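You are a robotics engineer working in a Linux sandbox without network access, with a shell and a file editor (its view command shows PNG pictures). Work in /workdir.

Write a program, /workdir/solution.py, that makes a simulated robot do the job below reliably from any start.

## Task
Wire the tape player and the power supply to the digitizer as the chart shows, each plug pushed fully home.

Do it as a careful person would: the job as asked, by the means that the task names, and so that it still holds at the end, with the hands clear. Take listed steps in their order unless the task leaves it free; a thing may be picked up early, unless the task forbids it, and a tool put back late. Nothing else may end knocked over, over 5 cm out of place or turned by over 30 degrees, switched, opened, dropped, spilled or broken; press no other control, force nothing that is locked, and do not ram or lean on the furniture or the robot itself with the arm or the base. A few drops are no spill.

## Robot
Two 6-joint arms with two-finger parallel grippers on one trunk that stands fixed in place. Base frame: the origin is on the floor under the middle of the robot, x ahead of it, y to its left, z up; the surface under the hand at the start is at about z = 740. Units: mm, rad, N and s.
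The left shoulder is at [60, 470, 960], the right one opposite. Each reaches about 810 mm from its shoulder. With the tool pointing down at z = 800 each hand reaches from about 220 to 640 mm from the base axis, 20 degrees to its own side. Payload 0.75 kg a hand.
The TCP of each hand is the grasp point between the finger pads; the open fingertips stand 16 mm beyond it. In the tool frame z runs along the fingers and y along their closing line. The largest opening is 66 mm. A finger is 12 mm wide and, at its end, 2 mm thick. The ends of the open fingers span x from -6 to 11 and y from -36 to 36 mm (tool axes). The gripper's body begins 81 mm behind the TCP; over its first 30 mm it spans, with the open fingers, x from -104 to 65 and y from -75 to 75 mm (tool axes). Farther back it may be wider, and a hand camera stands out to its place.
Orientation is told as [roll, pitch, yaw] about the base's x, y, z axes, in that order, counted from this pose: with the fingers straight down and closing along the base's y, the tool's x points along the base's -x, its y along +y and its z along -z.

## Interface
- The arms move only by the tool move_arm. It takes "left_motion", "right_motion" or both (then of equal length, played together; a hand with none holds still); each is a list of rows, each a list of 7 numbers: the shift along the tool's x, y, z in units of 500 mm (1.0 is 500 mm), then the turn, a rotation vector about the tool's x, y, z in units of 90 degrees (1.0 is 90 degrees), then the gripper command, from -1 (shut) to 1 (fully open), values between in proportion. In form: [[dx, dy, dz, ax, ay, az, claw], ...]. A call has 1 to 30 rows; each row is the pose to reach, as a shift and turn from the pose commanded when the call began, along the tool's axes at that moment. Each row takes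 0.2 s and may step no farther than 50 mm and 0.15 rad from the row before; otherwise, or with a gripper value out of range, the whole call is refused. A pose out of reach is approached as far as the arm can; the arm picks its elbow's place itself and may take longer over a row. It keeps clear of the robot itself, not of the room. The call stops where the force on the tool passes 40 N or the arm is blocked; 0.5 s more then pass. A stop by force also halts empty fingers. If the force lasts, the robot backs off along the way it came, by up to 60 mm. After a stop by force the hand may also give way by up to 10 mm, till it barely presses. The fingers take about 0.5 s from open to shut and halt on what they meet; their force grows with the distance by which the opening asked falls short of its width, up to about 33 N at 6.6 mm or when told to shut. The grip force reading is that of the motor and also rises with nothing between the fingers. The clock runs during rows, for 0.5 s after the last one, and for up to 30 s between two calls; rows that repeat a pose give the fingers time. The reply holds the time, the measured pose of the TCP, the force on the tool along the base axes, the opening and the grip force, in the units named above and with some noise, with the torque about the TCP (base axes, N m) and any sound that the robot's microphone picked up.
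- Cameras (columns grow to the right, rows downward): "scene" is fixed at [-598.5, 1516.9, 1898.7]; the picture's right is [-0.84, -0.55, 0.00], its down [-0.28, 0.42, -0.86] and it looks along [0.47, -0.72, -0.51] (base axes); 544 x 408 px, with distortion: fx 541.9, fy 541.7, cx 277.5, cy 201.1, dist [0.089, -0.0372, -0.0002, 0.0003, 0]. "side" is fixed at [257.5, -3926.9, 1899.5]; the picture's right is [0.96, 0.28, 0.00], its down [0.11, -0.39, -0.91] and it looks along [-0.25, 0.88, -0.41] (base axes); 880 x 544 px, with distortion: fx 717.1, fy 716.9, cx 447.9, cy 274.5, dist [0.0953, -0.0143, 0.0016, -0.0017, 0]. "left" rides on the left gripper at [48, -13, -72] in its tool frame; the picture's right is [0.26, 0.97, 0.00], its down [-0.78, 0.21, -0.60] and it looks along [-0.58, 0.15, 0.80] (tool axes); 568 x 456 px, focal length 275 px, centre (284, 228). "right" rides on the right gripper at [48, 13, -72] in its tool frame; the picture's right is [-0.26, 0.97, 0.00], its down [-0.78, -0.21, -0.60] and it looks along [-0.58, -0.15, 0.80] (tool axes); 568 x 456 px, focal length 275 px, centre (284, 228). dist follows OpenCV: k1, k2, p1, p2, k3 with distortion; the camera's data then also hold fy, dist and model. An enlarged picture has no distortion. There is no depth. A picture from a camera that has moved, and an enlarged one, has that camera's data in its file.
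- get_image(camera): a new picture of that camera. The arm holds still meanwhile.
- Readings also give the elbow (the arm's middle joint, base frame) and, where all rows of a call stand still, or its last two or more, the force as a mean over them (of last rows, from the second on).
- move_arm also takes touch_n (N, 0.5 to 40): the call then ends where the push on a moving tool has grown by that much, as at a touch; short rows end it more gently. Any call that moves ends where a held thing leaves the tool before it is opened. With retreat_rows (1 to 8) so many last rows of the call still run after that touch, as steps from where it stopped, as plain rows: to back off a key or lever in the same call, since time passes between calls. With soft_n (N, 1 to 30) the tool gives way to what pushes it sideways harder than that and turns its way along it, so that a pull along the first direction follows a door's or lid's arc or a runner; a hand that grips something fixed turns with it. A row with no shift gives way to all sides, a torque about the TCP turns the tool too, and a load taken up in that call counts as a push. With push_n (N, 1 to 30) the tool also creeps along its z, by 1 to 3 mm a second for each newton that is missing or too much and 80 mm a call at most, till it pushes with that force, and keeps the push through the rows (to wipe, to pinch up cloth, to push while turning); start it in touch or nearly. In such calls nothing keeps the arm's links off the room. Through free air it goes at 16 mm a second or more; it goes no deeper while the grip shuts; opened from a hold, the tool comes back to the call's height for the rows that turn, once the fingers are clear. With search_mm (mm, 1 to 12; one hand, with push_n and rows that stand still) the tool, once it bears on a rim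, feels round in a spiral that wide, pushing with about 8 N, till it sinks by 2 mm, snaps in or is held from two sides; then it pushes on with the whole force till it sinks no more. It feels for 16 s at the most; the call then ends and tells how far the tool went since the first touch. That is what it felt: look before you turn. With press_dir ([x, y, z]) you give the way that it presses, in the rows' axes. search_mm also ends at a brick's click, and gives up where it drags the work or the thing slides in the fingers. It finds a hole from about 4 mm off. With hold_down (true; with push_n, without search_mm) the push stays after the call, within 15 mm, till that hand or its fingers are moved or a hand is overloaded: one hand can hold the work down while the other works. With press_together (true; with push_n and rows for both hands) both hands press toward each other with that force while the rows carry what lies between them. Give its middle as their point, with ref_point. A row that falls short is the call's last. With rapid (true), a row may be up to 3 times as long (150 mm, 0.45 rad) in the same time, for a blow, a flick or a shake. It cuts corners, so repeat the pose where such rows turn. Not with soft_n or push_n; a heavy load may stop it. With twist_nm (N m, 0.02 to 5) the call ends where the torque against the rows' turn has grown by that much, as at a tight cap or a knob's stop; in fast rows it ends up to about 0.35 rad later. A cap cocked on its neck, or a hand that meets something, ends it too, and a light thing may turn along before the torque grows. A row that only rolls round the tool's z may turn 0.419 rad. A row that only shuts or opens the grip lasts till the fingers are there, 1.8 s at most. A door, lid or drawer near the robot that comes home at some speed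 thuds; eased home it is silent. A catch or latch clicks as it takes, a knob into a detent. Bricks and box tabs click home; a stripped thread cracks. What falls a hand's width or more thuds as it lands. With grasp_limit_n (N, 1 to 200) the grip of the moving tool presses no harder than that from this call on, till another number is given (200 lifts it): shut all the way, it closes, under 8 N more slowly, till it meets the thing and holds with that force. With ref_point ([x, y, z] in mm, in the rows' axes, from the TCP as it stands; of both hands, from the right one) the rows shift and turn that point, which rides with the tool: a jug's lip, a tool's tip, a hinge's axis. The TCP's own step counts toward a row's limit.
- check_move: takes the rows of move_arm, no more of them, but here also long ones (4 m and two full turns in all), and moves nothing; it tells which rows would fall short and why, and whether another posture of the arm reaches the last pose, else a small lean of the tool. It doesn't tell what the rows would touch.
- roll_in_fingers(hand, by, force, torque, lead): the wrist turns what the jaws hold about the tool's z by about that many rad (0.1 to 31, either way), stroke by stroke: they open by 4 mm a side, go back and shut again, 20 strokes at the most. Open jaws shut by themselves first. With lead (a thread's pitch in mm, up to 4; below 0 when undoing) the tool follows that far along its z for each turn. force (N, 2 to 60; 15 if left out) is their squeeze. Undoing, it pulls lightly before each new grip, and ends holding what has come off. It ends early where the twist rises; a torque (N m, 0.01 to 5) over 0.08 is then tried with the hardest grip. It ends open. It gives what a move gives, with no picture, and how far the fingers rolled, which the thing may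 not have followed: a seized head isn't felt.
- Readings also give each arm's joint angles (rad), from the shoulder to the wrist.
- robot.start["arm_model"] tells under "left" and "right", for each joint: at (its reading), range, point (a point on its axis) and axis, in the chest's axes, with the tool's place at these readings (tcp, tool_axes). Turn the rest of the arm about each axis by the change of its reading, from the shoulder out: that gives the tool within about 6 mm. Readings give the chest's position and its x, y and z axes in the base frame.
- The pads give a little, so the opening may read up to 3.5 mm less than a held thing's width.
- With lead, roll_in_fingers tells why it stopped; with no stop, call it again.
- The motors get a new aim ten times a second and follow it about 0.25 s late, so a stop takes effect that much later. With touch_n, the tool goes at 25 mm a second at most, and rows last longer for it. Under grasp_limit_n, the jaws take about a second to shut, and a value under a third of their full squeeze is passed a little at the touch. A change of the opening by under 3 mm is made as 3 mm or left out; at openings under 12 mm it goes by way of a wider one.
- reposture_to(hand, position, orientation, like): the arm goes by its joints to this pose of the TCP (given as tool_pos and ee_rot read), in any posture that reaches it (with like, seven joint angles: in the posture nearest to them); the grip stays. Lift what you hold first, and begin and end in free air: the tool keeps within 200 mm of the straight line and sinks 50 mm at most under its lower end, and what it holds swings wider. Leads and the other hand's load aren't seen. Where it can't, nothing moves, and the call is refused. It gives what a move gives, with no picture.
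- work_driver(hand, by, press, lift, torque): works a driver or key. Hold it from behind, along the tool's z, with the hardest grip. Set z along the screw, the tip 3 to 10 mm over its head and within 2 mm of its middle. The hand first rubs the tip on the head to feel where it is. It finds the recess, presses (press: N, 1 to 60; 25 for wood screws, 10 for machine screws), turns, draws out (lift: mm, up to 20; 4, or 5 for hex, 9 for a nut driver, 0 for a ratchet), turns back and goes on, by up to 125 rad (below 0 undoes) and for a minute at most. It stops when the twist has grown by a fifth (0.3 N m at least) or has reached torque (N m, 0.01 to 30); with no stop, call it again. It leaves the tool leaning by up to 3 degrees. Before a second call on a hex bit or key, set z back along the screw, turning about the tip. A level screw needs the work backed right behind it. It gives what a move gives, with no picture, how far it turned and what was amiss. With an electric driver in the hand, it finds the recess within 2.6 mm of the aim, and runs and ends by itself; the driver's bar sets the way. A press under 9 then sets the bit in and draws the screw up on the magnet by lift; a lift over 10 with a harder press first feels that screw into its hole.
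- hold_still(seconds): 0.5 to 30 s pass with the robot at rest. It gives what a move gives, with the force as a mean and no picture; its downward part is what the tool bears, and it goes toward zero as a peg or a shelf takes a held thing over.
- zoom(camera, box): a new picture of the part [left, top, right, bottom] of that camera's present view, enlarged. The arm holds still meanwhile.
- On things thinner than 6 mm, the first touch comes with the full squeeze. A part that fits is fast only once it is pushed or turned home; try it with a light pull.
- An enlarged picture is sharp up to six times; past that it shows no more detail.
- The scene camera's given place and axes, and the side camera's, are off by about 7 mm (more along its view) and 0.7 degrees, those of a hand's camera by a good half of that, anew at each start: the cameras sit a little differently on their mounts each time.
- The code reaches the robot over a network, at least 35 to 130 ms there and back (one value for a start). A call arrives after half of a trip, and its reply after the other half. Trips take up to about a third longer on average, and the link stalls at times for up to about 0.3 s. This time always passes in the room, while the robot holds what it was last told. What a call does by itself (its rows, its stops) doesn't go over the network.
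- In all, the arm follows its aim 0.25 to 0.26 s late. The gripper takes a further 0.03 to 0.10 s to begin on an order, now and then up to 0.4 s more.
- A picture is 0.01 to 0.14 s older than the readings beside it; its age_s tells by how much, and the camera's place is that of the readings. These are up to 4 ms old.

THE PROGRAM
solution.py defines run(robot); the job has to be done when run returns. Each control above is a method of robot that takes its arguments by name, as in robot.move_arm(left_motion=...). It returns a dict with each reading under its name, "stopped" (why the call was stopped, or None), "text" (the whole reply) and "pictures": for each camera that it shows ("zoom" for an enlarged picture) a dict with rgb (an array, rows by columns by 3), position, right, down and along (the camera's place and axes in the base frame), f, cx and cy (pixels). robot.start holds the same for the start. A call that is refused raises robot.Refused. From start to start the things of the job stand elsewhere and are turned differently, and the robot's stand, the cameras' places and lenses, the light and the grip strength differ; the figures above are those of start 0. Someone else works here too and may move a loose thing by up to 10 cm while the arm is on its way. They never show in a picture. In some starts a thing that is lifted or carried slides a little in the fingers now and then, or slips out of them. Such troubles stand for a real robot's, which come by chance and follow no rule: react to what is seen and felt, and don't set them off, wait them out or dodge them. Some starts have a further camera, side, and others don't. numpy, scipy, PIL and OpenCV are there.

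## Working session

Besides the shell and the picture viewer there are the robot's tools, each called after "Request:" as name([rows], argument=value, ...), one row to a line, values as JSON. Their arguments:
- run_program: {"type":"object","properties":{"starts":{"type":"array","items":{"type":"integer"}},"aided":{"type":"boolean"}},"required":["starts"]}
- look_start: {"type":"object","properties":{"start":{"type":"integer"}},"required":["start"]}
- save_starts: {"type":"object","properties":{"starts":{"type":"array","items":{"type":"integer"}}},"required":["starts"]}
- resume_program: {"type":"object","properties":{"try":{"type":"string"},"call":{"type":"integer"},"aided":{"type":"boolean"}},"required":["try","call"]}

Start 0 reads:
clock: 0.0
left_tool_pos: [266.9, 113.1, 1084.0]
left_ee_rot: [0.011, 0.005, -0.002]
left_force: [-0.5, -0.8, 0.4]
left_ft_torque: [-0.02, -0.04, -0.01]
left_grip_width: 66.1
left_finger_force: 0.0
left_joint angles: [1.045, 0.201, 0.0, 1.232, 0.0, 1.723, 1.044]
left_elbow: [119.1, 368.1, 1241.9]
right_tool_pos: [326.3, -137.8, 1060.8]
right_ee_rot: [-0.009, 0.005, 0.002]
right_force: [0.6, 0.1, -0.6]
right_ft_torque: [0.02, -0.01, 0.02]
right_grip_width: 66.1
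right_finger_force: 0.1
right_joint angles: [0.895, 0.237, 0.0, 1.257, 0.0, 1.658, 0.894]
right_elbow: [140.1, -369.8, 1238.0]
chest position: [-0.1, -0.1, 959.9]
chest axes: [[1.0, 0.0, 0.0], [0.0, 1.0, 0.0], [0.0, 0.0, 1.0]]
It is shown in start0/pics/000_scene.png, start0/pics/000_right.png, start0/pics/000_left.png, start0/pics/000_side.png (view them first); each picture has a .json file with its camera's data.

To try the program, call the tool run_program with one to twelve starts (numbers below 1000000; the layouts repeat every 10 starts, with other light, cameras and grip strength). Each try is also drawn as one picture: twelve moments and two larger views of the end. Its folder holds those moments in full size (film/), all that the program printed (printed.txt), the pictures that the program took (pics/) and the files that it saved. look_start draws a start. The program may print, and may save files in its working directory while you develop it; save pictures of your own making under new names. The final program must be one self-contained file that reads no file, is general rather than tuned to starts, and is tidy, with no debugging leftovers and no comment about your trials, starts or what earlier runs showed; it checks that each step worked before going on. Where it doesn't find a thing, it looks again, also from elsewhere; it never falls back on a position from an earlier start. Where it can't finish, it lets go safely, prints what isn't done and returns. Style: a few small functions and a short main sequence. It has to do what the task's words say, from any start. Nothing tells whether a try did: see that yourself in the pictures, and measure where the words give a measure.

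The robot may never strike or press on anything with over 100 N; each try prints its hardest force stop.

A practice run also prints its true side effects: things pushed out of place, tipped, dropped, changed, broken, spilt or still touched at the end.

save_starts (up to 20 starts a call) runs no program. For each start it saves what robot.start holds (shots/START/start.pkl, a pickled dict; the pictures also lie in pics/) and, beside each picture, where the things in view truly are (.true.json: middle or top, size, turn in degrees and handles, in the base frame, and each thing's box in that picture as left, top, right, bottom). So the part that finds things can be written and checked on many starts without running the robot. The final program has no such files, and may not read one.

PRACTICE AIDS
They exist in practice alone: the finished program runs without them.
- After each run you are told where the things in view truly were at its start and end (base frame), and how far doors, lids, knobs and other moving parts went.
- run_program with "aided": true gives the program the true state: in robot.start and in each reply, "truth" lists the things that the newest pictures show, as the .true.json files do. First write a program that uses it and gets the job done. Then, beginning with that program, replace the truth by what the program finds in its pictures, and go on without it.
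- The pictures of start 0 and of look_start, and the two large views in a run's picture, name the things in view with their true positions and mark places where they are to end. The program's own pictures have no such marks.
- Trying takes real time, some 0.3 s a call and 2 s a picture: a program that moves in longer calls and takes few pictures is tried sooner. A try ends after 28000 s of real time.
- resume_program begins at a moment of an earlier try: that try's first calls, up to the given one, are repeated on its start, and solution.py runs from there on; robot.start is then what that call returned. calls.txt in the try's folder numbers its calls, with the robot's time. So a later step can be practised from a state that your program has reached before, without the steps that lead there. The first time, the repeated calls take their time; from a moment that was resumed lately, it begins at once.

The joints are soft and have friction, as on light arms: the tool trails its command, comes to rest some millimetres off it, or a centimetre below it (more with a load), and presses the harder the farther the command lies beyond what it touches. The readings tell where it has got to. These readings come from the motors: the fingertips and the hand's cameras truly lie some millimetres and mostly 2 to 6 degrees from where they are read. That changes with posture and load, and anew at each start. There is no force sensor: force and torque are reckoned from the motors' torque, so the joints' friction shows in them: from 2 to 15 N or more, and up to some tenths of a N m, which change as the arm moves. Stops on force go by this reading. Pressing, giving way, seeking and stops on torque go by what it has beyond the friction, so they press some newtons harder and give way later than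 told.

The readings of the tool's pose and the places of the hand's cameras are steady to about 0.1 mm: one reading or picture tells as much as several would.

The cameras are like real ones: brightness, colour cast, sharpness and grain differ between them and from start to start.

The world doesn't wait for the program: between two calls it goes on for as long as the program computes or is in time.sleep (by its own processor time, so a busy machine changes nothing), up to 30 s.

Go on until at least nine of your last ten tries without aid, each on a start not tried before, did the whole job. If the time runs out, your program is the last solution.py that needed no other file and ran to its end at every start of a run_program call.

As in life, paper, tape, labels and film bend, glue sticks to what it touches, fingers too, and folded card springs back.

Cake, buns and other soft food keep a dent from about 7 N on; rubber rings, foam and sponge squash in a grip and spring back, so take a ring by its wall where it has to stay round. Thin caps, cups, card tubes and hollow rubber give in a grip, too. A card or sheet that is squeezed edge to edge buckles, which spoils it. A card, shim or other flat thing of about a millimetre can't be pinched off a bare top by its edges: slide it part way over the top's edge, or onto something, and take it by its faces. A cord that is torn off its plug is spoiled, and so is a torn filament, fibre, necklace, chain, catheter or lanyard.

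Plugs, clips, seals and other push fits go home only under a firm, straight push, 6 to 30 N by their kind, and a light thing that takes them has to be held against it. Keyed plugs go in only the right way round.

```bash
cd /workdir; ls -laR . | head -60; nproc; free -g; python3 -V
```

```text
.:
total 16
drwxr-xr-x  4 agent agent 4096 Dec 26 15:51 .
drwxr-xr-x 22 root  root  4096 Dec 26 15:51 ..
drwxr-xr-x  2 agent agent 4096 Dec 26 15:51 pics
drwxr-xr-x  3 agent agent 4096 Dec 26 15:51 start0

./pics:
total 8
drwxr-xr-x 2 agent agent 4096 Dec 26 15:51 .
drwxr-xr-x 4 agent agent 4096 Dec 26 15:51 ..

./start0:
total 12
drwxr-xr-x 3 agent agent 4096 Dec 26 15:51 .
drwxr-xr-x 4 agent agent 4096 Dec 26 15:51 ..
drwxr-xr-x 2 agent agent 4096 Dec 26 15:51 pics

./start0/pics:
total 1748
drwxr-xr-x 2 agent agent   4096 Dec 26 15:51 .
drwxr-xr-x 3 agent agent   4096 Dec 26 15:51 ..
-rw-r--r-- 1 agent agent    194 Jan  1  1970 000_left.json
-rw-r--r-- 1 agent agent 376240 Jan  1  1970 000_left.png
-rw-r--r-- 1 agent agent    198 Jan  1  1970 000_right.json
-rw-r--r-- 1 agent agent 384009 Jan  1  1970 000_right.png
-rw-r--r-- 1 agent agent    275 Jan  1  1970 000_scene.json
-rw-r--r-- 1 agent agent 389888 Jan  1  1970 000_scene.png
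-rw-r--r-- 1 agent agent    274 Jan  1  1970 000_side.json
-rw-r--r-- 1 agent agent 607233 Jan  1  1970 000_side.png
2
               total        used        free      shared  buff/cache   available
Mem:               3           0           3           0           0           3
Swap:              0           0           0
Python 3.13.15
```

View /workdir/start0/pics/000_scene.png

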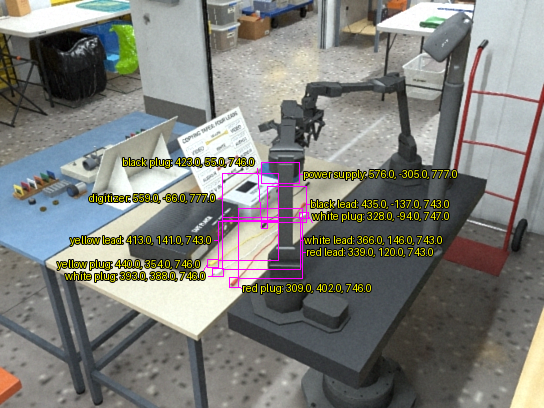

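View /workdir/start0/pics/000_right.png

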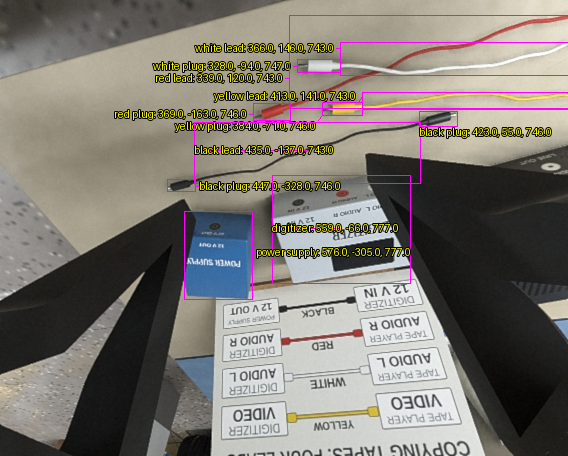

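View /workdir/start0/pics/000_left.png

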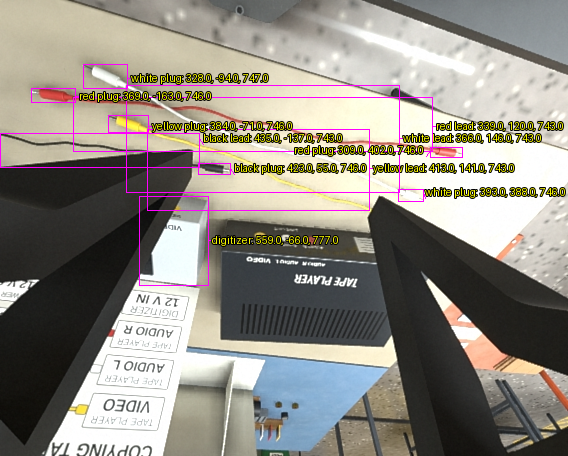

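View /workdir/start0/pics/000_side.png

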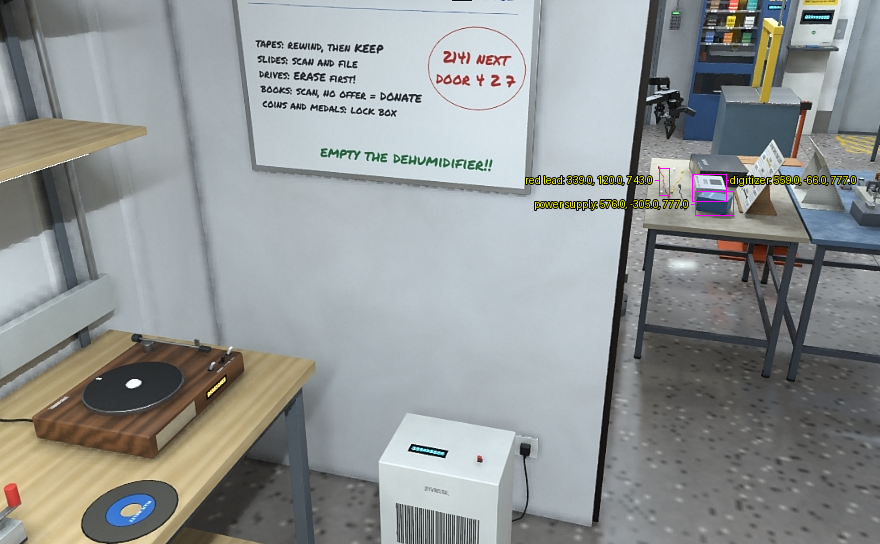

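Request:
save_starts(starts=[0,1,2,3,4,5,6,7,8,9,10,11,12,13,14,15,16,17,18,19])

```text
shots/0: start.pkl, pics/000_scene.true.json, pics/000_right.true.json, pics/000_left.true.json, pics/000_side.true.json
shots/1: start.pkl, pics/000_scene.true.json, pics/000_right.true.json, pics/000_left.true.json, pics/000_side.true.json
shots/2: start.pkl, pics/000_scene.true.json, pics/000_right.true.json, pics/000_left.true.json, pics/000_side.true.json
shots/3: start.pkl, pics/000_scene.true.json, pics/000_right.true.json, pics/000_left.true.json, pics/000_side.true.json
shots/4: start.pkl, pics/000_scene.true.json, pics/000_right.true.json, pics/000_left.true.json, pics/000_side.true.json
shots/5: start.pkl, pics/000_scene.true.json, pics/000_right.true.json, pics/000_left.true.json, pics/000_side.true.json
shots/6: start.pkl, pics/000_scene.true.json, pics/000_right.true.json, pics/000_left.true.json, pics/000_side.true.json
shots/7: start.pkl, pics/000_scene.true.json, pics/000_right.true.json, pics/000_left.true.json, pics/000_side.true.json
shots/8: start.pkl, pics/000_scene.true.json, pics/000_right.true.json, pics/000_left.true.json, pics/000_side.true.json
shots/9: start.pkl, pics/000_scene.true.json, pics/000_right.true.json, pics/000_left.true.json, pics/000_side.true.json
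shots/10: start.pkl, pics/000_scene.true.json, pics/000_right.true.json, pics/000_left.true.json, pics/000_side.true.json
shots/11: start.pkl, pics/000_scene.true.json, pics/000_right.true.json, pics/000_left.true.json, pics/000_side.true.json
shots/12: start.pkl, pics/000_scene.true.json, pics/000_right.true.json, pics/000_left.true.json, pics/000_side.true.json
shots/13: start.pkl, pics/000_scene.true.json, pics/000_right.true.json, pics/000_left.true.json, pics/000_side.true.json
shots/14: start.pkl, pics/000_scene.true.json, pics/000_right.true.json, pics/000_left.true.json, pics/000_side.true.json
shots/15: start.pkl, pics/000_scene.true.json, pics/000_right.true.json, pics/000_left.true.json, pics/000_side.true.json
shots/16: start.pkl, pics/000_scene.true.json, pics/000_right.true.json, pics/000_left.true.json, pics/000_side.true.json
shots/17: start.pkl, pics/000_scene.true.json, pics/000_right.true.json, pics/000_left.true.json, pics/000_side.true.json
shots/18: start.pkl, pics/000_scene.true.json, pics/000_right.true.json, pics/000_left.true.json, pics/000_side.true.json
shots/19: start.pkl, pics/000_scene.true.json, pics/000_right.true.json, pics/000_left.true.json, pics/000_side.true.json
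```

```bash
cd /workdir; cat start0/pics/*.json; ls -R shots | head -40; pip list 2>/dev/null
```

```text
{"position": [219.7, 99.6, 1156.4], "right": [-0.2556, 0.9667, 0.011], "down": [0.7789, 0.1991, 0.5947], "along": [0.5727, 0.1606, -0.8039], "f": 275.4, "cx": 284.0, "cy": 228.0, "age_s": 0.033}{"position": [277.6, -124.2, 1133.6], "right": [0.253, 0.9674, -0.0099], "down": [0.7791, -0.1977, 0.5949], "along": [0.5736, -0.1582, -0.8037], "f": 275.4, "cx": 284.0, "cy": 228.0, "age_s": 0.018}{"position": [-598.5, 1516.9, 1898.7], "right": [-0.8373, -0.5467, 0.0], "down": [-0.2762, 0.423, -0.863], "along": [0.4718, -0.7227, -0.5051], "f": 541.9, "cx": 277.5, "cy": 201.1, "fy": 541.7, "dist": [0.089, -0.0372, -0.0002, 0.0003, 0], "model": "radial", "age_s": 0.059}{"position": [257.5, -3926.9, 1899.5], "right": [0.9604, 0.2787, 0.0], "down": [0.113, -0.3895, -0.914], "along": [-0.2547, 0.8778, -0.4056], "f": 717.1, "cx": 447.9, "cy": 274.5, "fy": 716.9, "dist": [0.0953, -0.0143, 0.0016, -0.0017, 0], "model": "radial", "age_s": 0.039}shots:
0
1
10
11
12
13
14
15
16
17
18
19
2
3
4
5
6
7
8
9

shots/0:
pics
start.pkl

shots/0/pics:
000_left.json
000_left.png
000_left.true.json
000_right.json
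000_right.png
000_right.true.json
000_scene.json
000_scene.png
000_scene.true.json
000_side.json
000_side.png
000_side.true.json
```

```bash
cd /workdir; mkdir -p tmp; python3 -c "
import cv2,numpy as np
for g in range(3):
    rows=[]
    for s in range(g*4,min(g*4+4,12)):
        a=[cv2.imread(f'shots/{s}/pics/000_{c}.png') for c in ('left','right')]
        a=[cv2.rotate(x,cv2.ROTATE_180) for x in a]
        r=np.hstack(a); cv2.putText(r,str(s),(5,25),0,1,(0,0,255),2)
        rows.append(r)
    cv2.imwrite(f'tmp/m{g}.png',np.vstack(rows))
"
```

```text
(no output)
```

View /workdir/tmp/m0.png

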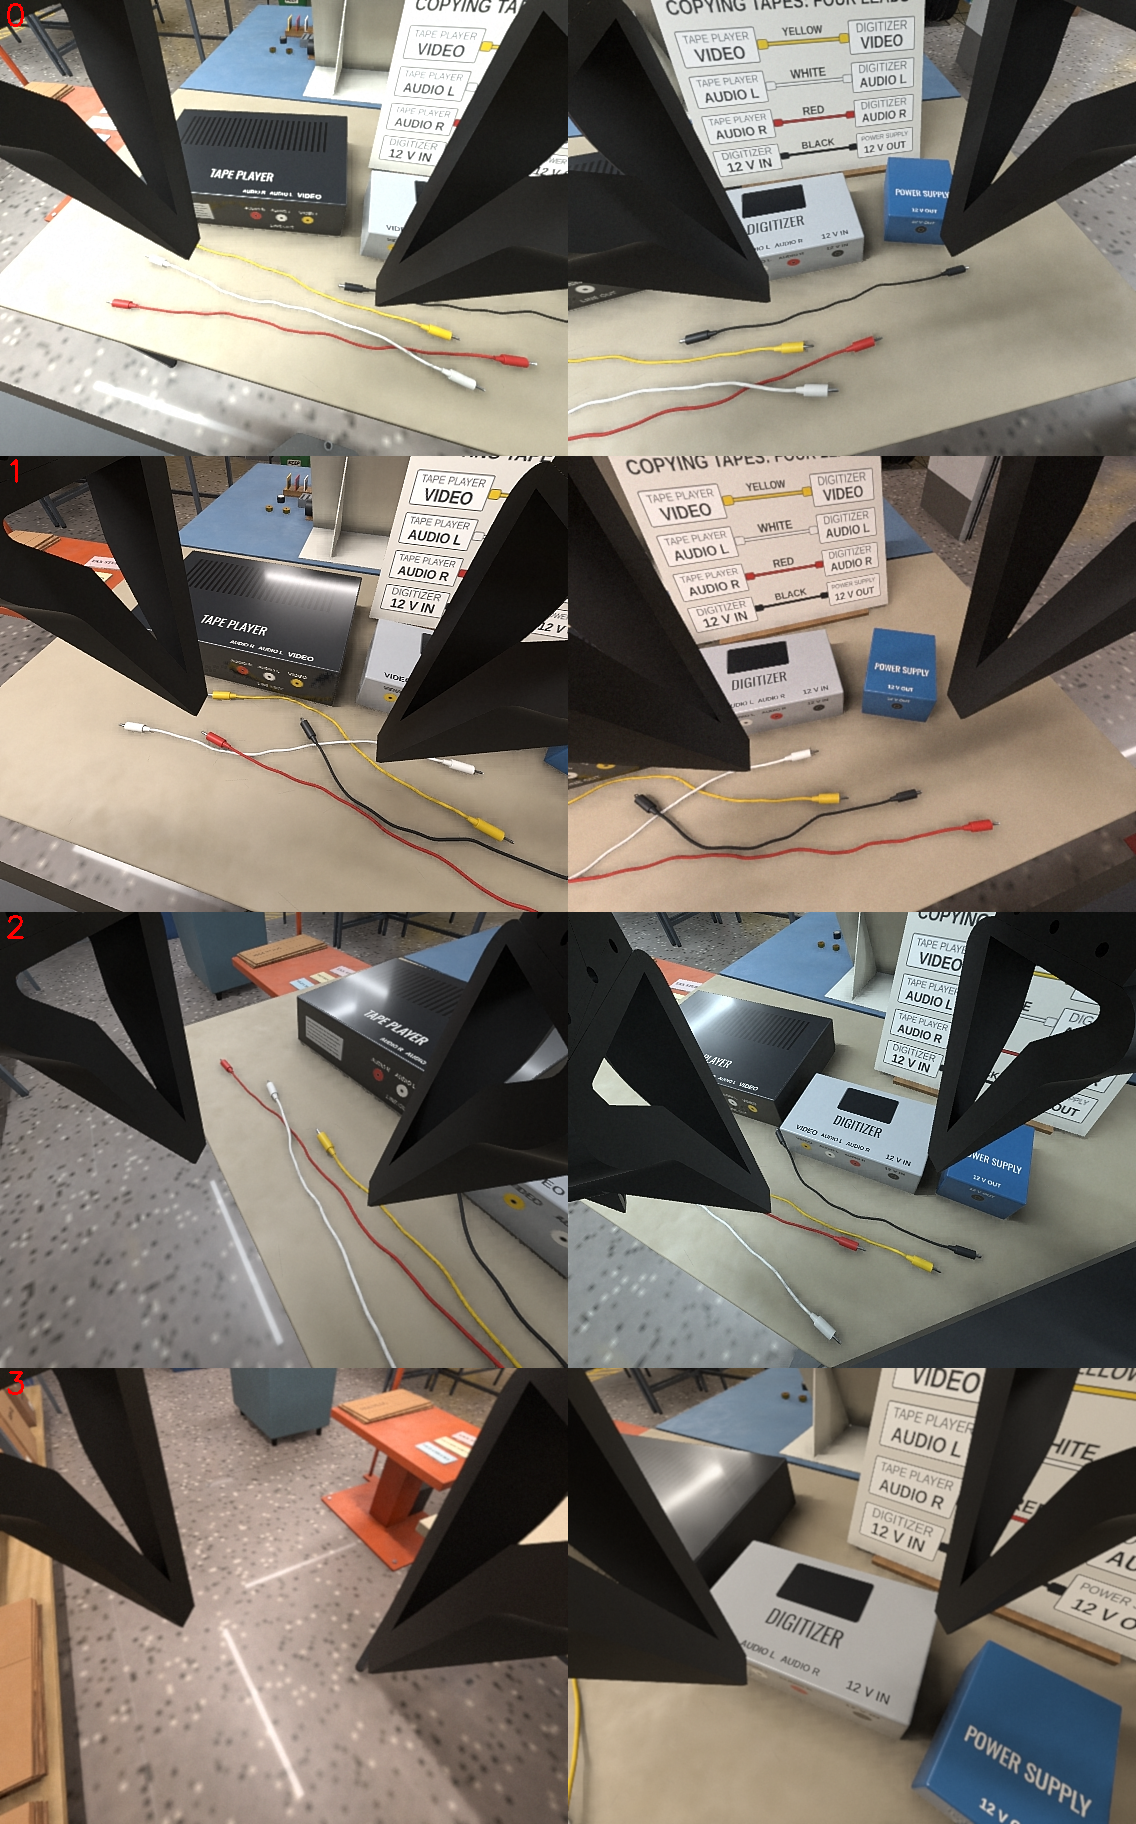

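View /workdir/tmp/m1.png

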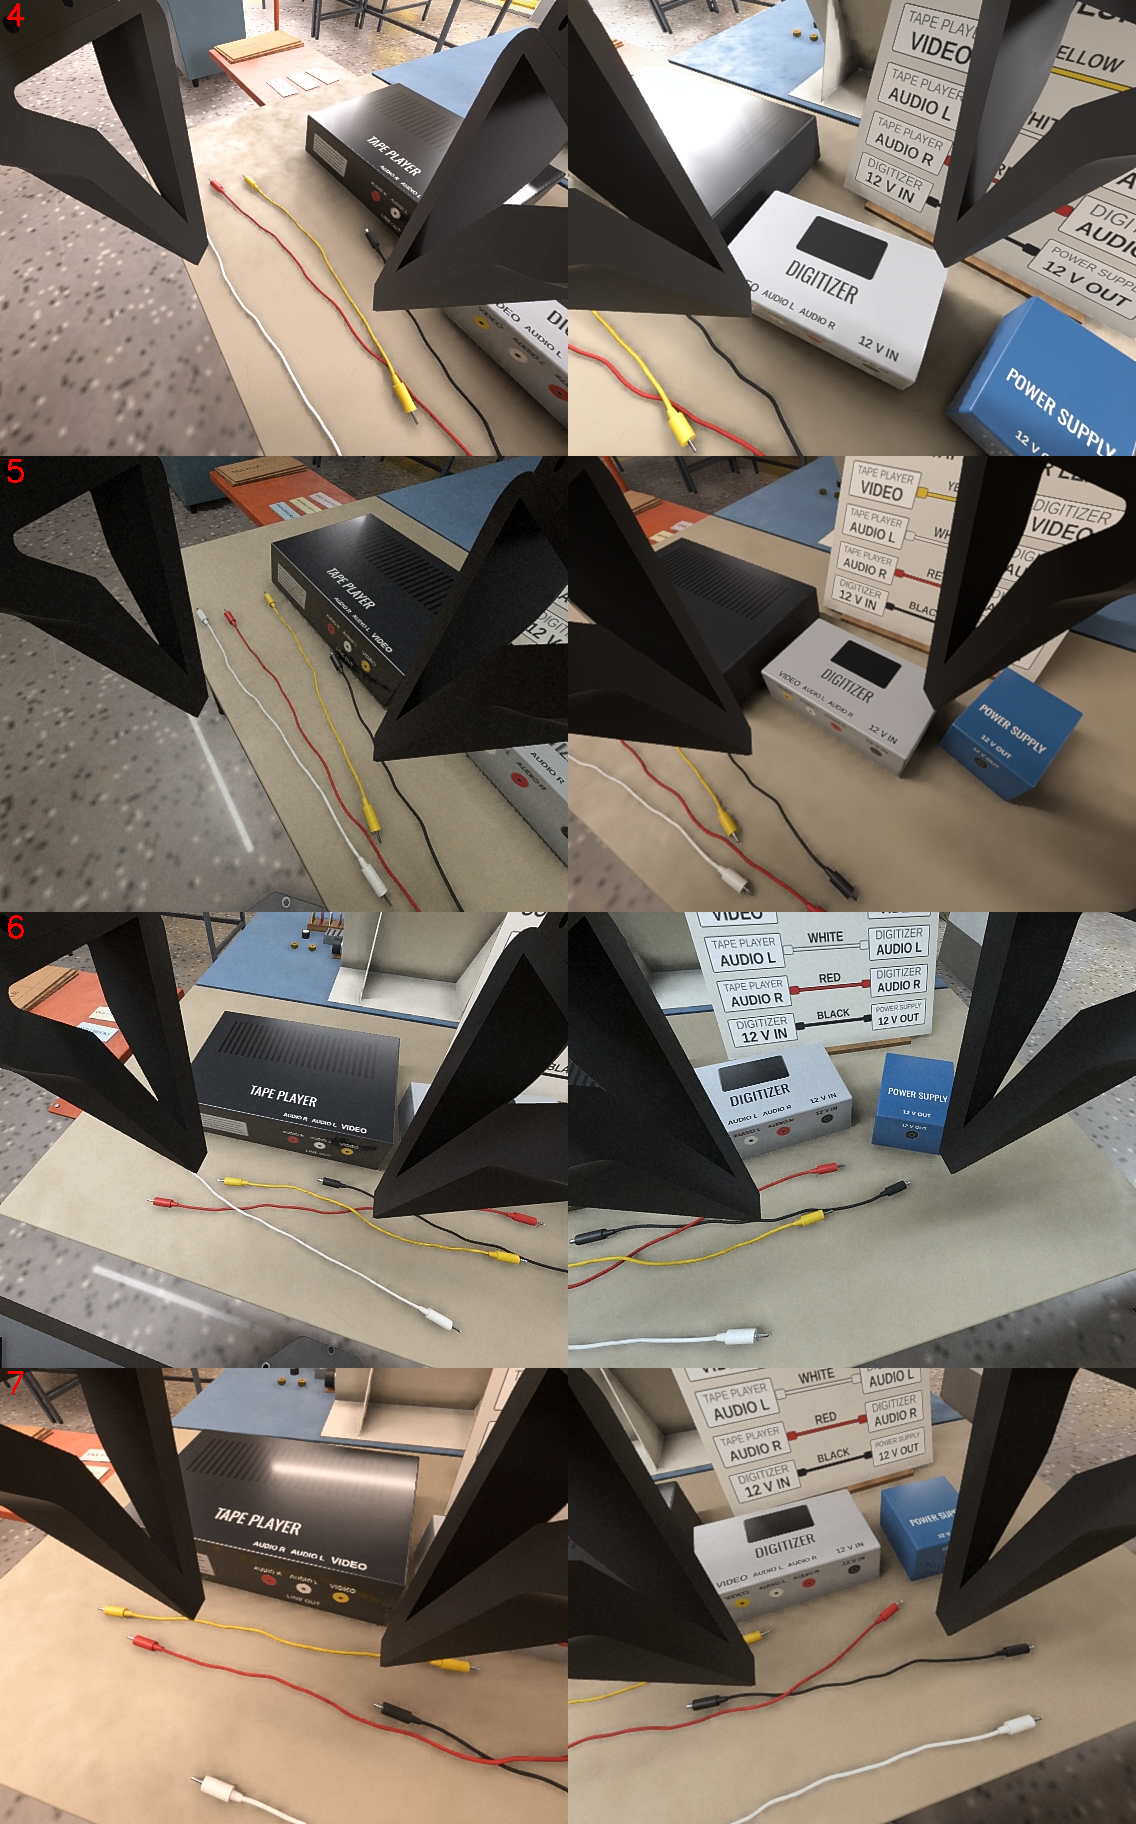

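View /workdir/tmp/m2.png

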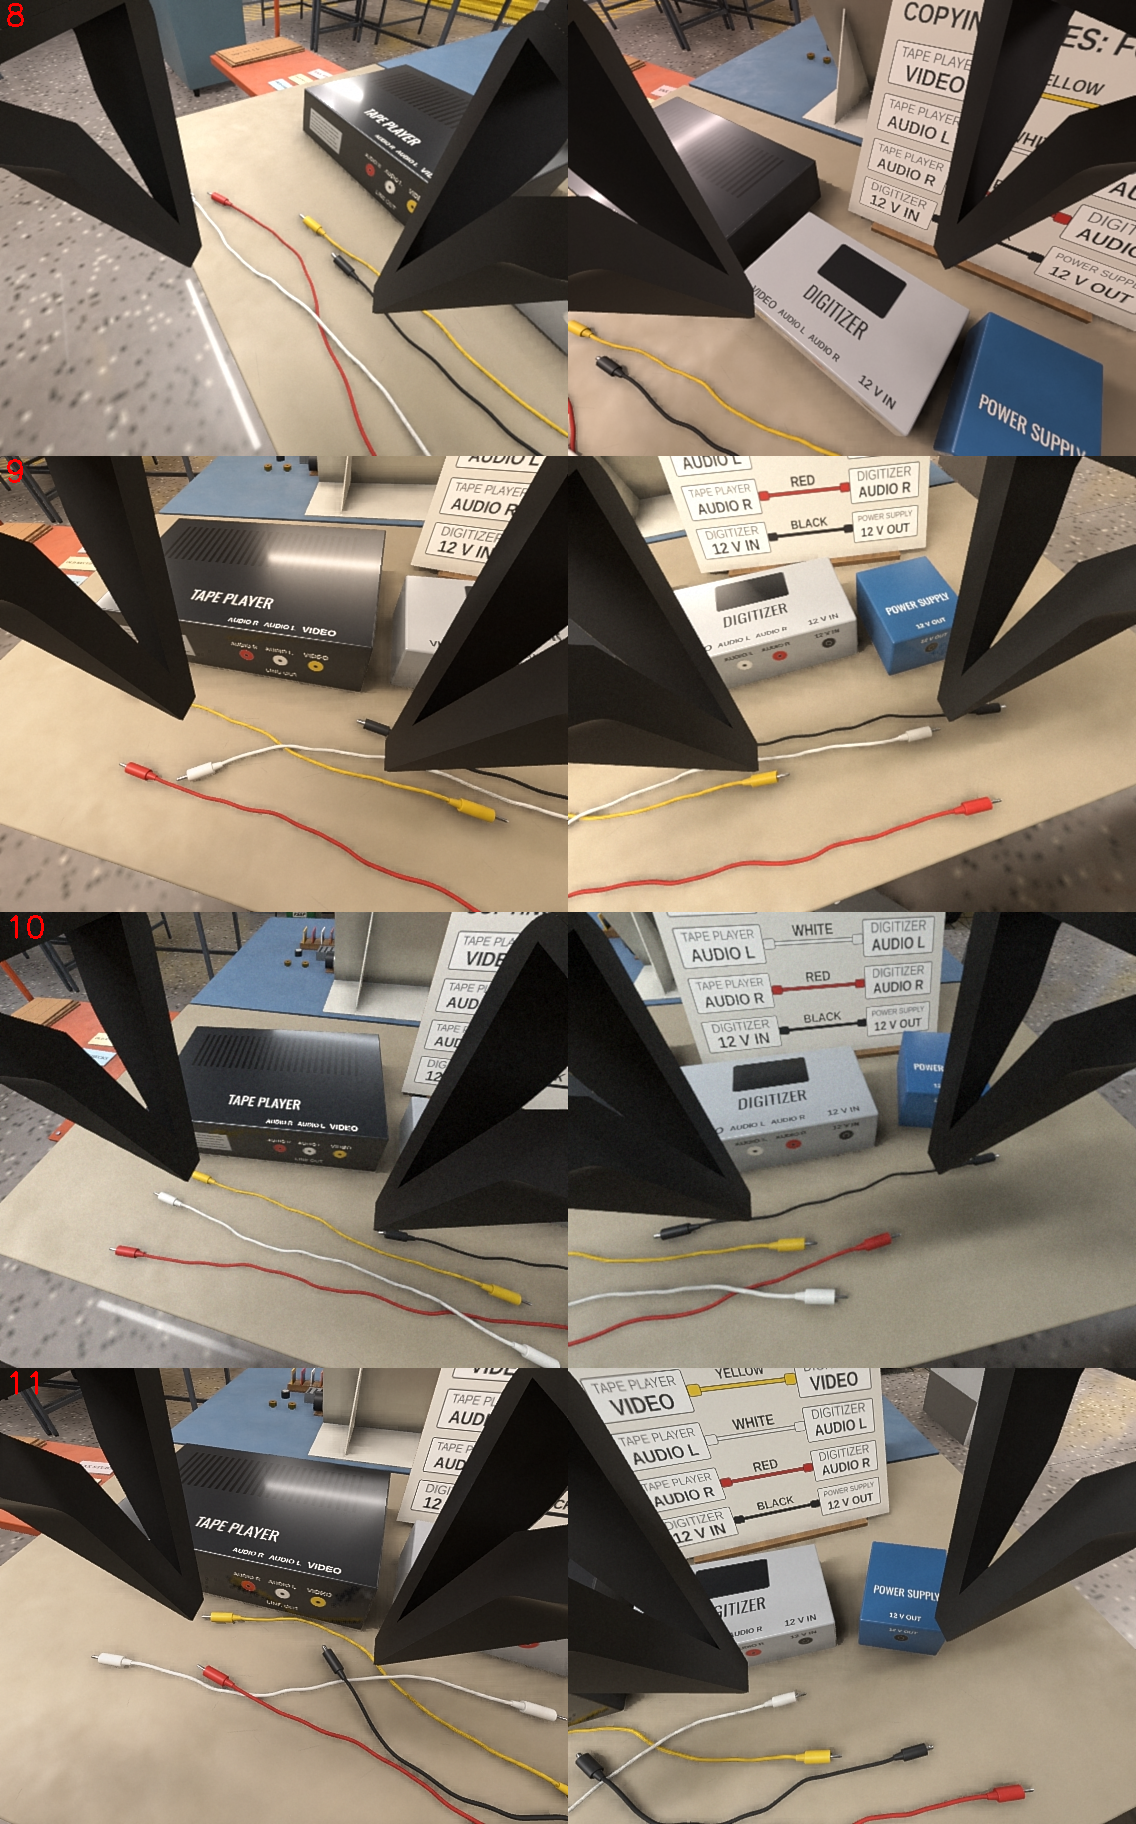

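```bash
cd /workdir; python3 -c "
import json,glob,pickle
for s in range(20):
    d={}
    for f in glob.glob(f'shots/{s}/pics/*.true.json'):
        for t in json.load(open(f))['things']:
            d[(t['name'],tuple(t['centre']))]=t
    st=pickle.load(open(f'shots/{s}/start.pkl','rb'))
    print('==',s,st['left_tool_pos'],st['right_tool_pos'],list(st['pictures']))
    if s>11: continue
    for k,t in sorted(d.items()):
        if 'lead' in t['name']: continue
        print('  ',t['name'],t['centre'],t.get('size') if 'plug' not in t['name'] else '',t.get('yaw'),t.get('tilt'))
"
```

```text
== 0 [266.9, 113.1, 1084.0] [326.3, -137.8, 1060.8] ['scene', 'right', 'left', 'side']
   black plug [423.0, 55.0, 746.0]  -179.0 90
   black plug [447.0, -328.0, 746.0]  174.0 90
   digitizer [559.0, -66.0, 777.0] [240.0, 140.0, 75.0] -88.0 0
   power supply [576.0, -305.0, 777.0] [110.0, 140.0, 75.0] -106.0 0
   red plug [309.0, 402.0, 746.0]  11.0 90
   red plug [369.0, -163.0, 746.0]  12.0 90
   white plug [328.0, -94.0, 747.0]  173.0 89
   white plug [393.0, 388.0, 746.0]  -7.0 90
   yellow plug [384.0, -71.0, 746.0]  172.0 90
   yellow plug [440.0, 354.0, 746.0]  -7.0 90
== 1 [282.4, 65.7, 1047.5] [305.5, -179.1, 1094.3] ['scene', 'right', 'left', 'side']
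   black plug [331.0, -278.0, 746.0]  174.0 90
   black plug [434.0, 68.0, 747.0]  -57.0 89
   digitizer [563.0, -119.0, 777.0] [240.0, 140.0, 75.0] -94.0 0
   power supply [514.0, -343.0, 777.0] [110.0, 140.0, 75.0] -118.0 0
   red plug [264.0, -359.0, 746.0]  -8.0 90
   red plug [381.0, 197.0, 747.0]  -152.0 89
   tape player [614.0, 219.0, 785.0] [360.0, 250.0, 90.0] -91.0 0
   white plug [366.0, 324.0, 746.0]  -174.0 90
   white plug [436.0, -151.0, 746.0]  -3.0 90
   yellow plug [362.0, -175.0, 746.0]  163.0 90
   yellow plug [456.0, 222.0, 746.0]  14.0 90
== 2 [343.9, 83.8, 982.8] [263.5, -122.0, 1094.7] ['scene', 'right', 'left', 'side']
   black plug [241.0, -280.0, 746.0]  143.0 90
   black plug [534.0, -58.0, 746.0]  -79.0 90
   digitizer [477.0, -202.0, 777.0] [240.0, 140.0, 75.0] -130.0 0
   power supply [351.0, -370.0, 777.0] [110.0, 140.0, 75.0] -132.0 0
   red plug [306.0, -123.0, 746.0]  -33.0 90
   red plug [667.0, 316.0, 746.0]  -36.0 90
   white plug [215.0, -60.0, 746.0]  124.0 90
   white plug [621.0, 209.0, 747.0]  -63.0 89
   yellow plug [245.0, -215.0, 746.0]  137.0 90
   yellow plug [534.0, 101.0, 746.0]  -49.0 90
== 3 [307.3, 735.4, 1008.7] [381.6, -171.6, 983.8] ['scene', 'right', 'left', 'side']
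   black plug [281.0, -151.0, 746.0]  -27.0 90
   black plug [451.0, 189.0, 746.0]  143.0 90
   digitizer [496.0, -163.0, 777.0] [240.0, 140.0, 75.0] -130.0 0
   power supply [326.0, -291.0, 777.0] [110.0, 140.0, 75.0] -143.0 0
   red plug [274.0, -64.0, 746.0]  -31.0 90
   red plug [688.0, 314.0, 746.0]  131.0 90
   white plug [205.0, -19.0, 746.0]  123.0 90
   white plug [624.0, 232.0, 747.0]  -71.0 89
   wiring chart [531.0, -434.0, 882.0] [420.0, 162.0, 284.0] -140.0 0
   yellow plug [353.0, 89.0, 748.0]  105.0 80
   yellow plug [716.0, 274.0, 746.0]  -48.0 90
== 4 [337.7, 106.8, 1050.2] [362.2, -209.4, 1017.8] ['scene', 'right', 'left', 'side']
   black plug [246.0, -176.0, 746.0]  103.0 90
   black plug [577.0, 16.0, 746.0]  117.0 90
   digitizer [459.0, -216.0, 777.0] [240.0, 140.0, 75.0] -131.0 0
   power supply [286.0, -383.0, 777.0] [110.0, 140.0, 75.0] -149.0 0
   red plug [292.0, -133.0, 746.0]  -34.0 90
   red plug [633.0, 321.0, 746.0]  -31.0 90
   white plug [218.0, -35.0, 746.0]  137.0 90
   white plug [549.0, 324.0, 746.0]  -42.0 90
   wiring chart [508.0, -461.0, 882.0] [420.0, 162.0, 284.0] -141.0 0
   yellow plug [356.0, -36.0, 746.0]  122.0 90
   yellow plug [660.0, 259.0, 746.0]  -37.0 90
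== 5 [336.7, 109.8, 1035.9] [322.0, -147.2, 1059.9] ['scene', 'right', 'left', 'side']
   black plug [270.0, -123.0, 746.0]  127.0 90
   black plug [595.0, 81.0, 746.0]  -56.0 90
   digitizer [502.0, -199.0, 777.0] [240.0, 140.0, 75.0] -138.0 0
   power supply [382.0, -387.0, 777.0] [110.0, 140.0, 75.0] -151.0 0
   red plug [242.0, -101.0, 746.0]  -42.0 90
   red plug [649.0, 295.0, 746.0]  -42.0 90
   white plug [302.0, -7.0, 746.0]  134.0 90
   white plug [638.0, 347.0, 746.0]  -30.0 90
   yellow plug [363.0, 1.0, 746.0]  117.0 90
   yellow plug [720.0, 237.0, 746.0]  -50.0 90
== 6 [307.7, 175.6, 1090.2] [328.7, -132.0, 1028.2] ['scene', 'right', 'left', 'side']
   black plug [433.0, -237.0, 746.0]  -172.0 90
   black plug [460.0, 144.0, 746.0]  179.0 90
   digitizer [605.0, -76.0, 777.0] [240.0, 140.0, 75.0] -82.0 0
   power supply [554.0, -305.0, 777.0] [110.0, 140.0, 75.0] -115.0 0
   red plug [350.0, 396.0, 746.0]  -173.0 90
   red plug [486.0, -153.0, 746.0]  0.0 90
   tape player [624.0, 257.0, 785.0] [360.0, 250.0, 90.0] -88.0 0
   white plug [314.0, -27.0, 746.0]  -13.0 90
   white plug [434.0, 445.0, 746.0]  167.0 90
   yellow plug [415.0, 302.0, 746.0]  11.0 90
   yellow plug [419.0, -120.0, 746.0]  -175.0 90
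== 7 [385.4, 161.2, 983.8] [339.4, -99.3, 1006.3] ['scene', 'right', 'left', 'side']
   black plug [371.0, -312.0, 746.0]  -1.0 90
   black plug [427.0, 67.0, 746.0]  172.0 90
   digitizer [600.0, -69.0, 777.0] [240.0, 140.0, 75.0] -88.0 0
   power supply [583.0, -289.0, 777.0] [110.0, 140.0, 75.0] -91.0 0
   red plug [429.0, 369.0, 746.0]  176.0 90
   red plug [475.0, -185.0, 746.0]  25.0 90
   tape player [659.0, 260.0, 785.0] [360.0, 250.0, 90.0] -93.0 0
   white plug [296.0, -265.0, 746.0]  177.0 90
   white plug [316.0, 223.0, 746.0]  -2.0 90
   yellow plug [459.0, 433.0, 746.0]  5.0 90
   yellow plug [495.0, 7.0, 746.0]  -176.0 90
== 8 [353.4, 16.6, 982.0] [415.9, -315.8, 1041.7] ['scene', 'right', 'left', 'side']
   black plug [260.0, -321.0, 746.0]  129.0 90
   black plug [508.0, -29.0, 746.0]  137.0 90
   digitizer [492.0, -325.0, 777.0] [240.0, 140.0, 75.0] -141.0 0
   power supply [349.0, -464.0, 777.0] [110.0, 140.0, 75.0] -134.0 0
   red plug [205.0, -219.0, 746.0]  -40.0 90
   red plug [588.0, 179.0, 746.0]  157.0 90
   white plug [300.0, -156.0, 746.0]  136.0 90
   white plug [588.0, 235.0, 746.0]  -36.0 90
   wiring chart [573.0, -569.0, 882.0] [420.0, 162.0, 284.0] -134.0 0
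   yellow plug [323.0, -325.0, 746.0]  144.0 90
   yellow plug [570.0, 25.0, 746.0]  -35.0 90
== 9 [332.6, 120.9, 983.5] [329.8, -129.6, 984.1] ['scene', 'right', 'left', 'side']
   black plug [388.0, -314.0, 746.0]  161.0 90
   black plug [459.0, 63.0, 746.0]  166.0 90
   digitizer [595.0, -70.0, 777.0] [240.0, 140.0, 75.0] -90.0 0
   power supply [544.0, -271.0, 777.0] [110.0, 140.0, 75.0] -89.0 0
   red plug [293.0, -245.0, 746.0]  -1.0 90
   red plug [346.0, 321.0, 746.0]  -2.0 90
   tape player [632.0, 264.0, 785.0] [360.0, 250.0, 90.0] -91.0 0
   white plug [361.0, 249.0, 746.0]  33.0 90
   white plug [384.0, -222.0, 746.0]  175.0 90
   yellow plug [389.0, -37.0, 746.0]  172.0 90
   yellow plug [445.0, 386.0, 746.0]  -5.0 90
== 10 [312.7, 166.4, 1053.8] [333.0, -119.4, 983.9] ['scene', 'right', 'left', 'side']
   black plug [423.0, 55.0, 746.0]  -179.0 90
   black plug [447.0, -328.0, 746.0]  174.0 90
   digitizer [559.0, -67.0, 777.0] [240.0, 140.0, 75.0] -88.0 0
   power supply [576.0, -305.0, 777.0] [110.0, 140.0, 75.0] -106.0 0
   red plug [309.0, 402.0, 746.0]  11.0 90
   red plug [369.0, -163.0, 746.0]  12.0 90
   tape player [619.0, 282.0, 785.0] [360.0, 250.0, 90.0] -83.0 0
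   white plug [328.0, -94.0, 747.0]  173.0 89
   white plug [393.0, 388.0, 746.0]  -7.0 90
   yellow plug [384.0, -71.0, 746.0]  172.0 90
   yellow plug [440.0, 353.0, 746.0]  -7.0 90
== 11 [338.1, 104.2, 983.6] [362.6, -209.0, 1036.1] ['scene', 'right', 'left', 'side']
   black plug [331.0, -278.0, 746.0]  174.0 90
   black plug [434.0, 68.0, 747.0]  -57.0 89
   digitizer [563.0, -119.0, 777.0] [240.0, 140.0, 75.0] -94.0 0
   power supply [514.0, -343.0, 777.0] [110.0, 140.0, 75.0] -118.0 0
   red plug [264.0, -359.0, 746.0]  -8.0 90
   red plug [381.0, 197.0, 747.0]  -152.0 89
   tape player [614.0, 219.0, 785.0] [360.0, 250.0, 90.0] -91.0 0
   white plug [366.0, 324.0, 746.0]  -174.0 90
   white plug [436.0, -151.0, 746.0]  -3.0 90
   yellow plug [362.0, -175.0, 746.0]  163.0 90
   yellow plug [456.0, 222.0, 746.0]  14.0 90
== 12 [335.2, 115.5, 1046.9] [319.0, -154.4, 1051.9] ['scene', 'right', 'left', 'side']
== 13 [352.3, 225.9, 1047.2] [386.7, -159.6, 983.4] ['scene', 'right', 'left', 'side']
== 14 [271.2, 103.6, 1074.9] [264.1, -119.9, 1090.0] ['scene', 'right', 'left', 'side']
== 15 [329.9, 715.1, 1053.4] [316.4, -159.3, 1073.6] ['scene', 'right', 'left', 'side']
== 16 [390.7, 213.0, 1021.3] [276.2, -89.0, 1060.0] ['scene', 'right', 'left', 'side']
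== 17 [316.7, 158.1, 1088.5] [337.2, -107.7, 1019.9] ['scene', 'right', 'left', 'side']
== 18 [352.6, 31.1, 1022.0] [443.0, -382.8, 1008.3] ['scene', 'right', 'left', 'side']
== 19 [267.6, 112.6, 1078.6] [339.4, -101.6, 983.7] ['scene', 'right', 'left', 'side']
```

```bash
cd /workdir; python3 -c "
import pickle,numpy as np
from scipy.spatial.transform import Rotation as Ro
np.set_printoptions(precision=3,suppress=True,linewidth=200)
for s in range(20):
    st=pickle.load(open(f'shots/{s}/start.pkl','rb'))
    o=[]
    for h in ('left','right'):
        p=st['pictures'][h]
        R=Ro.from_euler('xyz',st[h+'_ee_rot']).as_matrix()@np.diag([-1,1,-1])
        o.append((p['f'],p['cx'],p['cy'],p['rgb'].shape[:2],p.get('dist'),R.T@(p['position']-st[h+'_tool_pos']),R.T@p['along']))
    print(s,*o[0],'|',*o[1][:1],*o[1][4:], st['chest position'],st['arm_model']['left']['point'][1], st['pictures']['scene']['position'])
"
python3 -c "
import cv2,numpy as np
a=[cv2.resize(cv2.imread(f'/workdir/shots/{s}/pics/000_scene.png'),(408,306)) for s in range(12)]
cv2.imwrite('/workdir/tmp/m0.png',np.vstack([np.hstack(a[i*4:i*4+4]) for i in range(3)]))"
```

```text
0 275.4 284.0 228.0 (456, 568) None [ 47.534 -12.8   -72.308] [-0.576  0.153  0.803] | 275.4 None [ 49.036  13.044 -72.676] [-0.577 -0.152  0.802] [-0.1, -0.1, 959.9] [60.0, 470.0, 0.0] [-598.5 1516.9 1898.7]
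1 275.4 284.0 228.0 (456, 568) None [ 48.969 -12.475 -72.614] [-0.578  0.152  0.801] | 275.4 None [ 47.864  12.146 -72.774] [-0.577 -0.154  0.802] [-0.0, 0.2, 959.9] [60.0, 470.0, 0.0] [-515.9 1538.5 1654.8]
2 275.4 284.0 228.0 (456, 568) None [ 48.026 -12.825 -72.53 ] [-0.578  0.153  0.801] | 275.4 None [ 47.961  12.749 -71.826] [-0.578 -0.154  0.801] [0.0, 0.0, 960.0] [60.0, 470.0, 0.0] [ 560.4 1188.8 2254.8]
3 275.4 284.0 228.0 (456, 568) None [ 48.208 -12.878 -72.418] [-0.578  0.155  0.802] | 275.4 None [ 48.715  12.99  -72.784] [-0.578 -0.152  0.802] [0.0, -0.1, 960.0] [60.0, 470.0, 0.0] [ 576.4  852.9 1991.5]
4 275.4 284.0 228.0 (456, 568) None [ 47.653 -12.603 -72.517] [-0.577  0.152  0.802] | 275.4 None [ 49.067  13.238 -72.553] [-0.577 -0.152  0.803] [0.1, 0.1, 959.9] [60.0, 470.0, 0.0] [ 343.1  977.1 2052.2]
5 275.4 284.0 228.0 (456, 568) None [ 48.589 -12.552 -72.474] [-0.578  0.153  0.802] | 275.4 None [ 47.537  12.532 -72.527] [-0.577 -0.153  0.802] [0.1, -0.0, 959.9] [60.0, 470.0, 0.0] [ 333.  1313.7 2308.3]
6 275.4 284.0 228.0 (456, 568) None [ 47.953 -12.448 -72.486] [-0.577  0.153  0.802] | 275.4 None [ 48.809  12.846 -72.679] [-0.578 -0.153  0.802] [-0.1, -0.1, 960.0] [60.0, 470.0, 0.0] [ 484.9  641.8 1994.7]
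7 275.4 284.0 228.0 (456, 568) None [ 48.845 -12.689 -72.41 ] [-0.577  0.153  0.802] | 275.4 None [ 47.883  12.396 -72.707] [-0.576 -0.154  0.803] [0.0, -0.1, 960.0] [60.0, 470.0, 0.0] [ 443.1  935.4 2227.1]
8 275.4 284.0 228.0 (456, 568) None [ 48.465 -12.937 -72.303] [-0.577  0.152  0.803] | 275.4 None [ 47.629  13.276 -72.714] [-0.577 -0.153  0.802] [-0.1, -0.1, 960.0] [60.0, 470.0, 0.0] [ 608.2  433.1 2187.3]
9 275.4 284.0 228.0 (456, 568) None [ 48.926 -13.    -72.51 ] [-0.578  0.154  0.802] | 275.4 None [ 47.797  12.52  -72.796] [-0.578 -0.153  0.802] [-0.1, -0.0, 959.9] [60.0, 470.0, 0.0] [ 389.   478.1 2202.9]
10 275.4 284.0 228.0 (456, 568) None [ 47.68  -12.444 -72.283] [-0.579  0.153  0.801] | 275.4 None [ 48.982  12.798 -72.704] [-0.578 -0.152  0.801] [0.0, 0.0, 960.2] [60.0, 470.0, 0.0] [ 308.3  505.2 2182. ]
11 275.4 284.0 228.0 (456, 568) None [ 47.71 -12.5  -72.81] [-0.577  0.152  0.803] | 275.4 None [ 48.884  12.787 -72.851] [-0.576 -0.152  0.803] [-0.0, 0.1, 959.8] [60.0, 470.0, 0.0] [ 280.7  327.7 2325.2]
12 275.4 284.0 228.0 (456, 568) None [ 47.728 -12.994 -72.821] [-0.578  0.152  0.802] | 275.4 None [ 48.908  12.99  -72.501] [-0.578 -0.152  0.802] [-0.0, -0.0, 959.9] [60.0, 470.0, 0.0] [ 500.8 1272.6 2206.4]
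13 275.4 284.0 228.0 (456, 568) None [ 48.806 -12.495 -72.249] [-0.578  0.154  0.802] | 275.4 None [ 48.175  11.942 -72.585] [-0.579 -0.152  0.801] [-0.1, 0.1, 959.9] [60.0, 470.0, 0.0] [ 706.5 1174.5 2140. ]
14 275.4 284.0 228.0 (456, 568) None [ 48.331 -12.811 -71.757] [-0.576  0.153  0.803] | 275.4 None [ 47.709  12.67  -72.545] [-0.578 -0.152  0.802] [0.1, 0.1, 959.8] [60.0, 470.0, 0.0] [ 260.7 1572.3 1949.2]
15 275.4 284.0 228.0 (456, 568) None [ 48.948 -12.78  -72.15 ] [-0.576  0.153  0.803] | 275.4 None [ 48.183  12.343 -72.579] [-0.576 -0.153  0.803] [0.0, -0.0, 960.2] [60.0, 470.0, 0.0] [ -39.2 1210.2 2111.1]
16 275.4 284.0 228.0 (456, 568) None [ 49.098 -12.994 -72.357] [-0.578  0.152  0.802] | 275.4 None [ 47.689  12.553 -72.578] [-0.578 -0.152  0.802] [-0.1, -0.1, 960.0] [60.0, 470.0, 0.0] [-840.3 2737.6 1680. ]
17 275.4 284.0 228.0 (456, 568) None [ 48.728 -12.789 -72.556] [-0.576  0.153  0.803] | 275.4 None [ 48.208  12.175 -72.59 ] [-0.577 -0.153  0.802] [-0.0, -0.1, 960.1] [60.0, 470.0, 0.0] [-444.8  614.  2167.1]
18 275.4 284.0 228.0 (456, 568) None [ 48.024 -12.385 -72.251] [-0.577  0.152  0.802] | 275.4 None [ 48.734  12.275 -72.75 ] [-0.576 -0.155  0.803] [0.0, -0.0, 960.1] [60.0, 470.0, 0.0] [ 467.7 1443.6 1647.9]
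19 275.4 284.0 228.0 (456, 568) None [ 48.08  -13.525 -72.633] [-0.577  0.153  0.802] | 275.4 None [ 48.482  13.023 -72.824] [-0.577 -0.152  0.802] [-0.1, -0.1, 959.9] [60.0, 470.0, 0.0] [ 226.5  622.8 2050.1]
```

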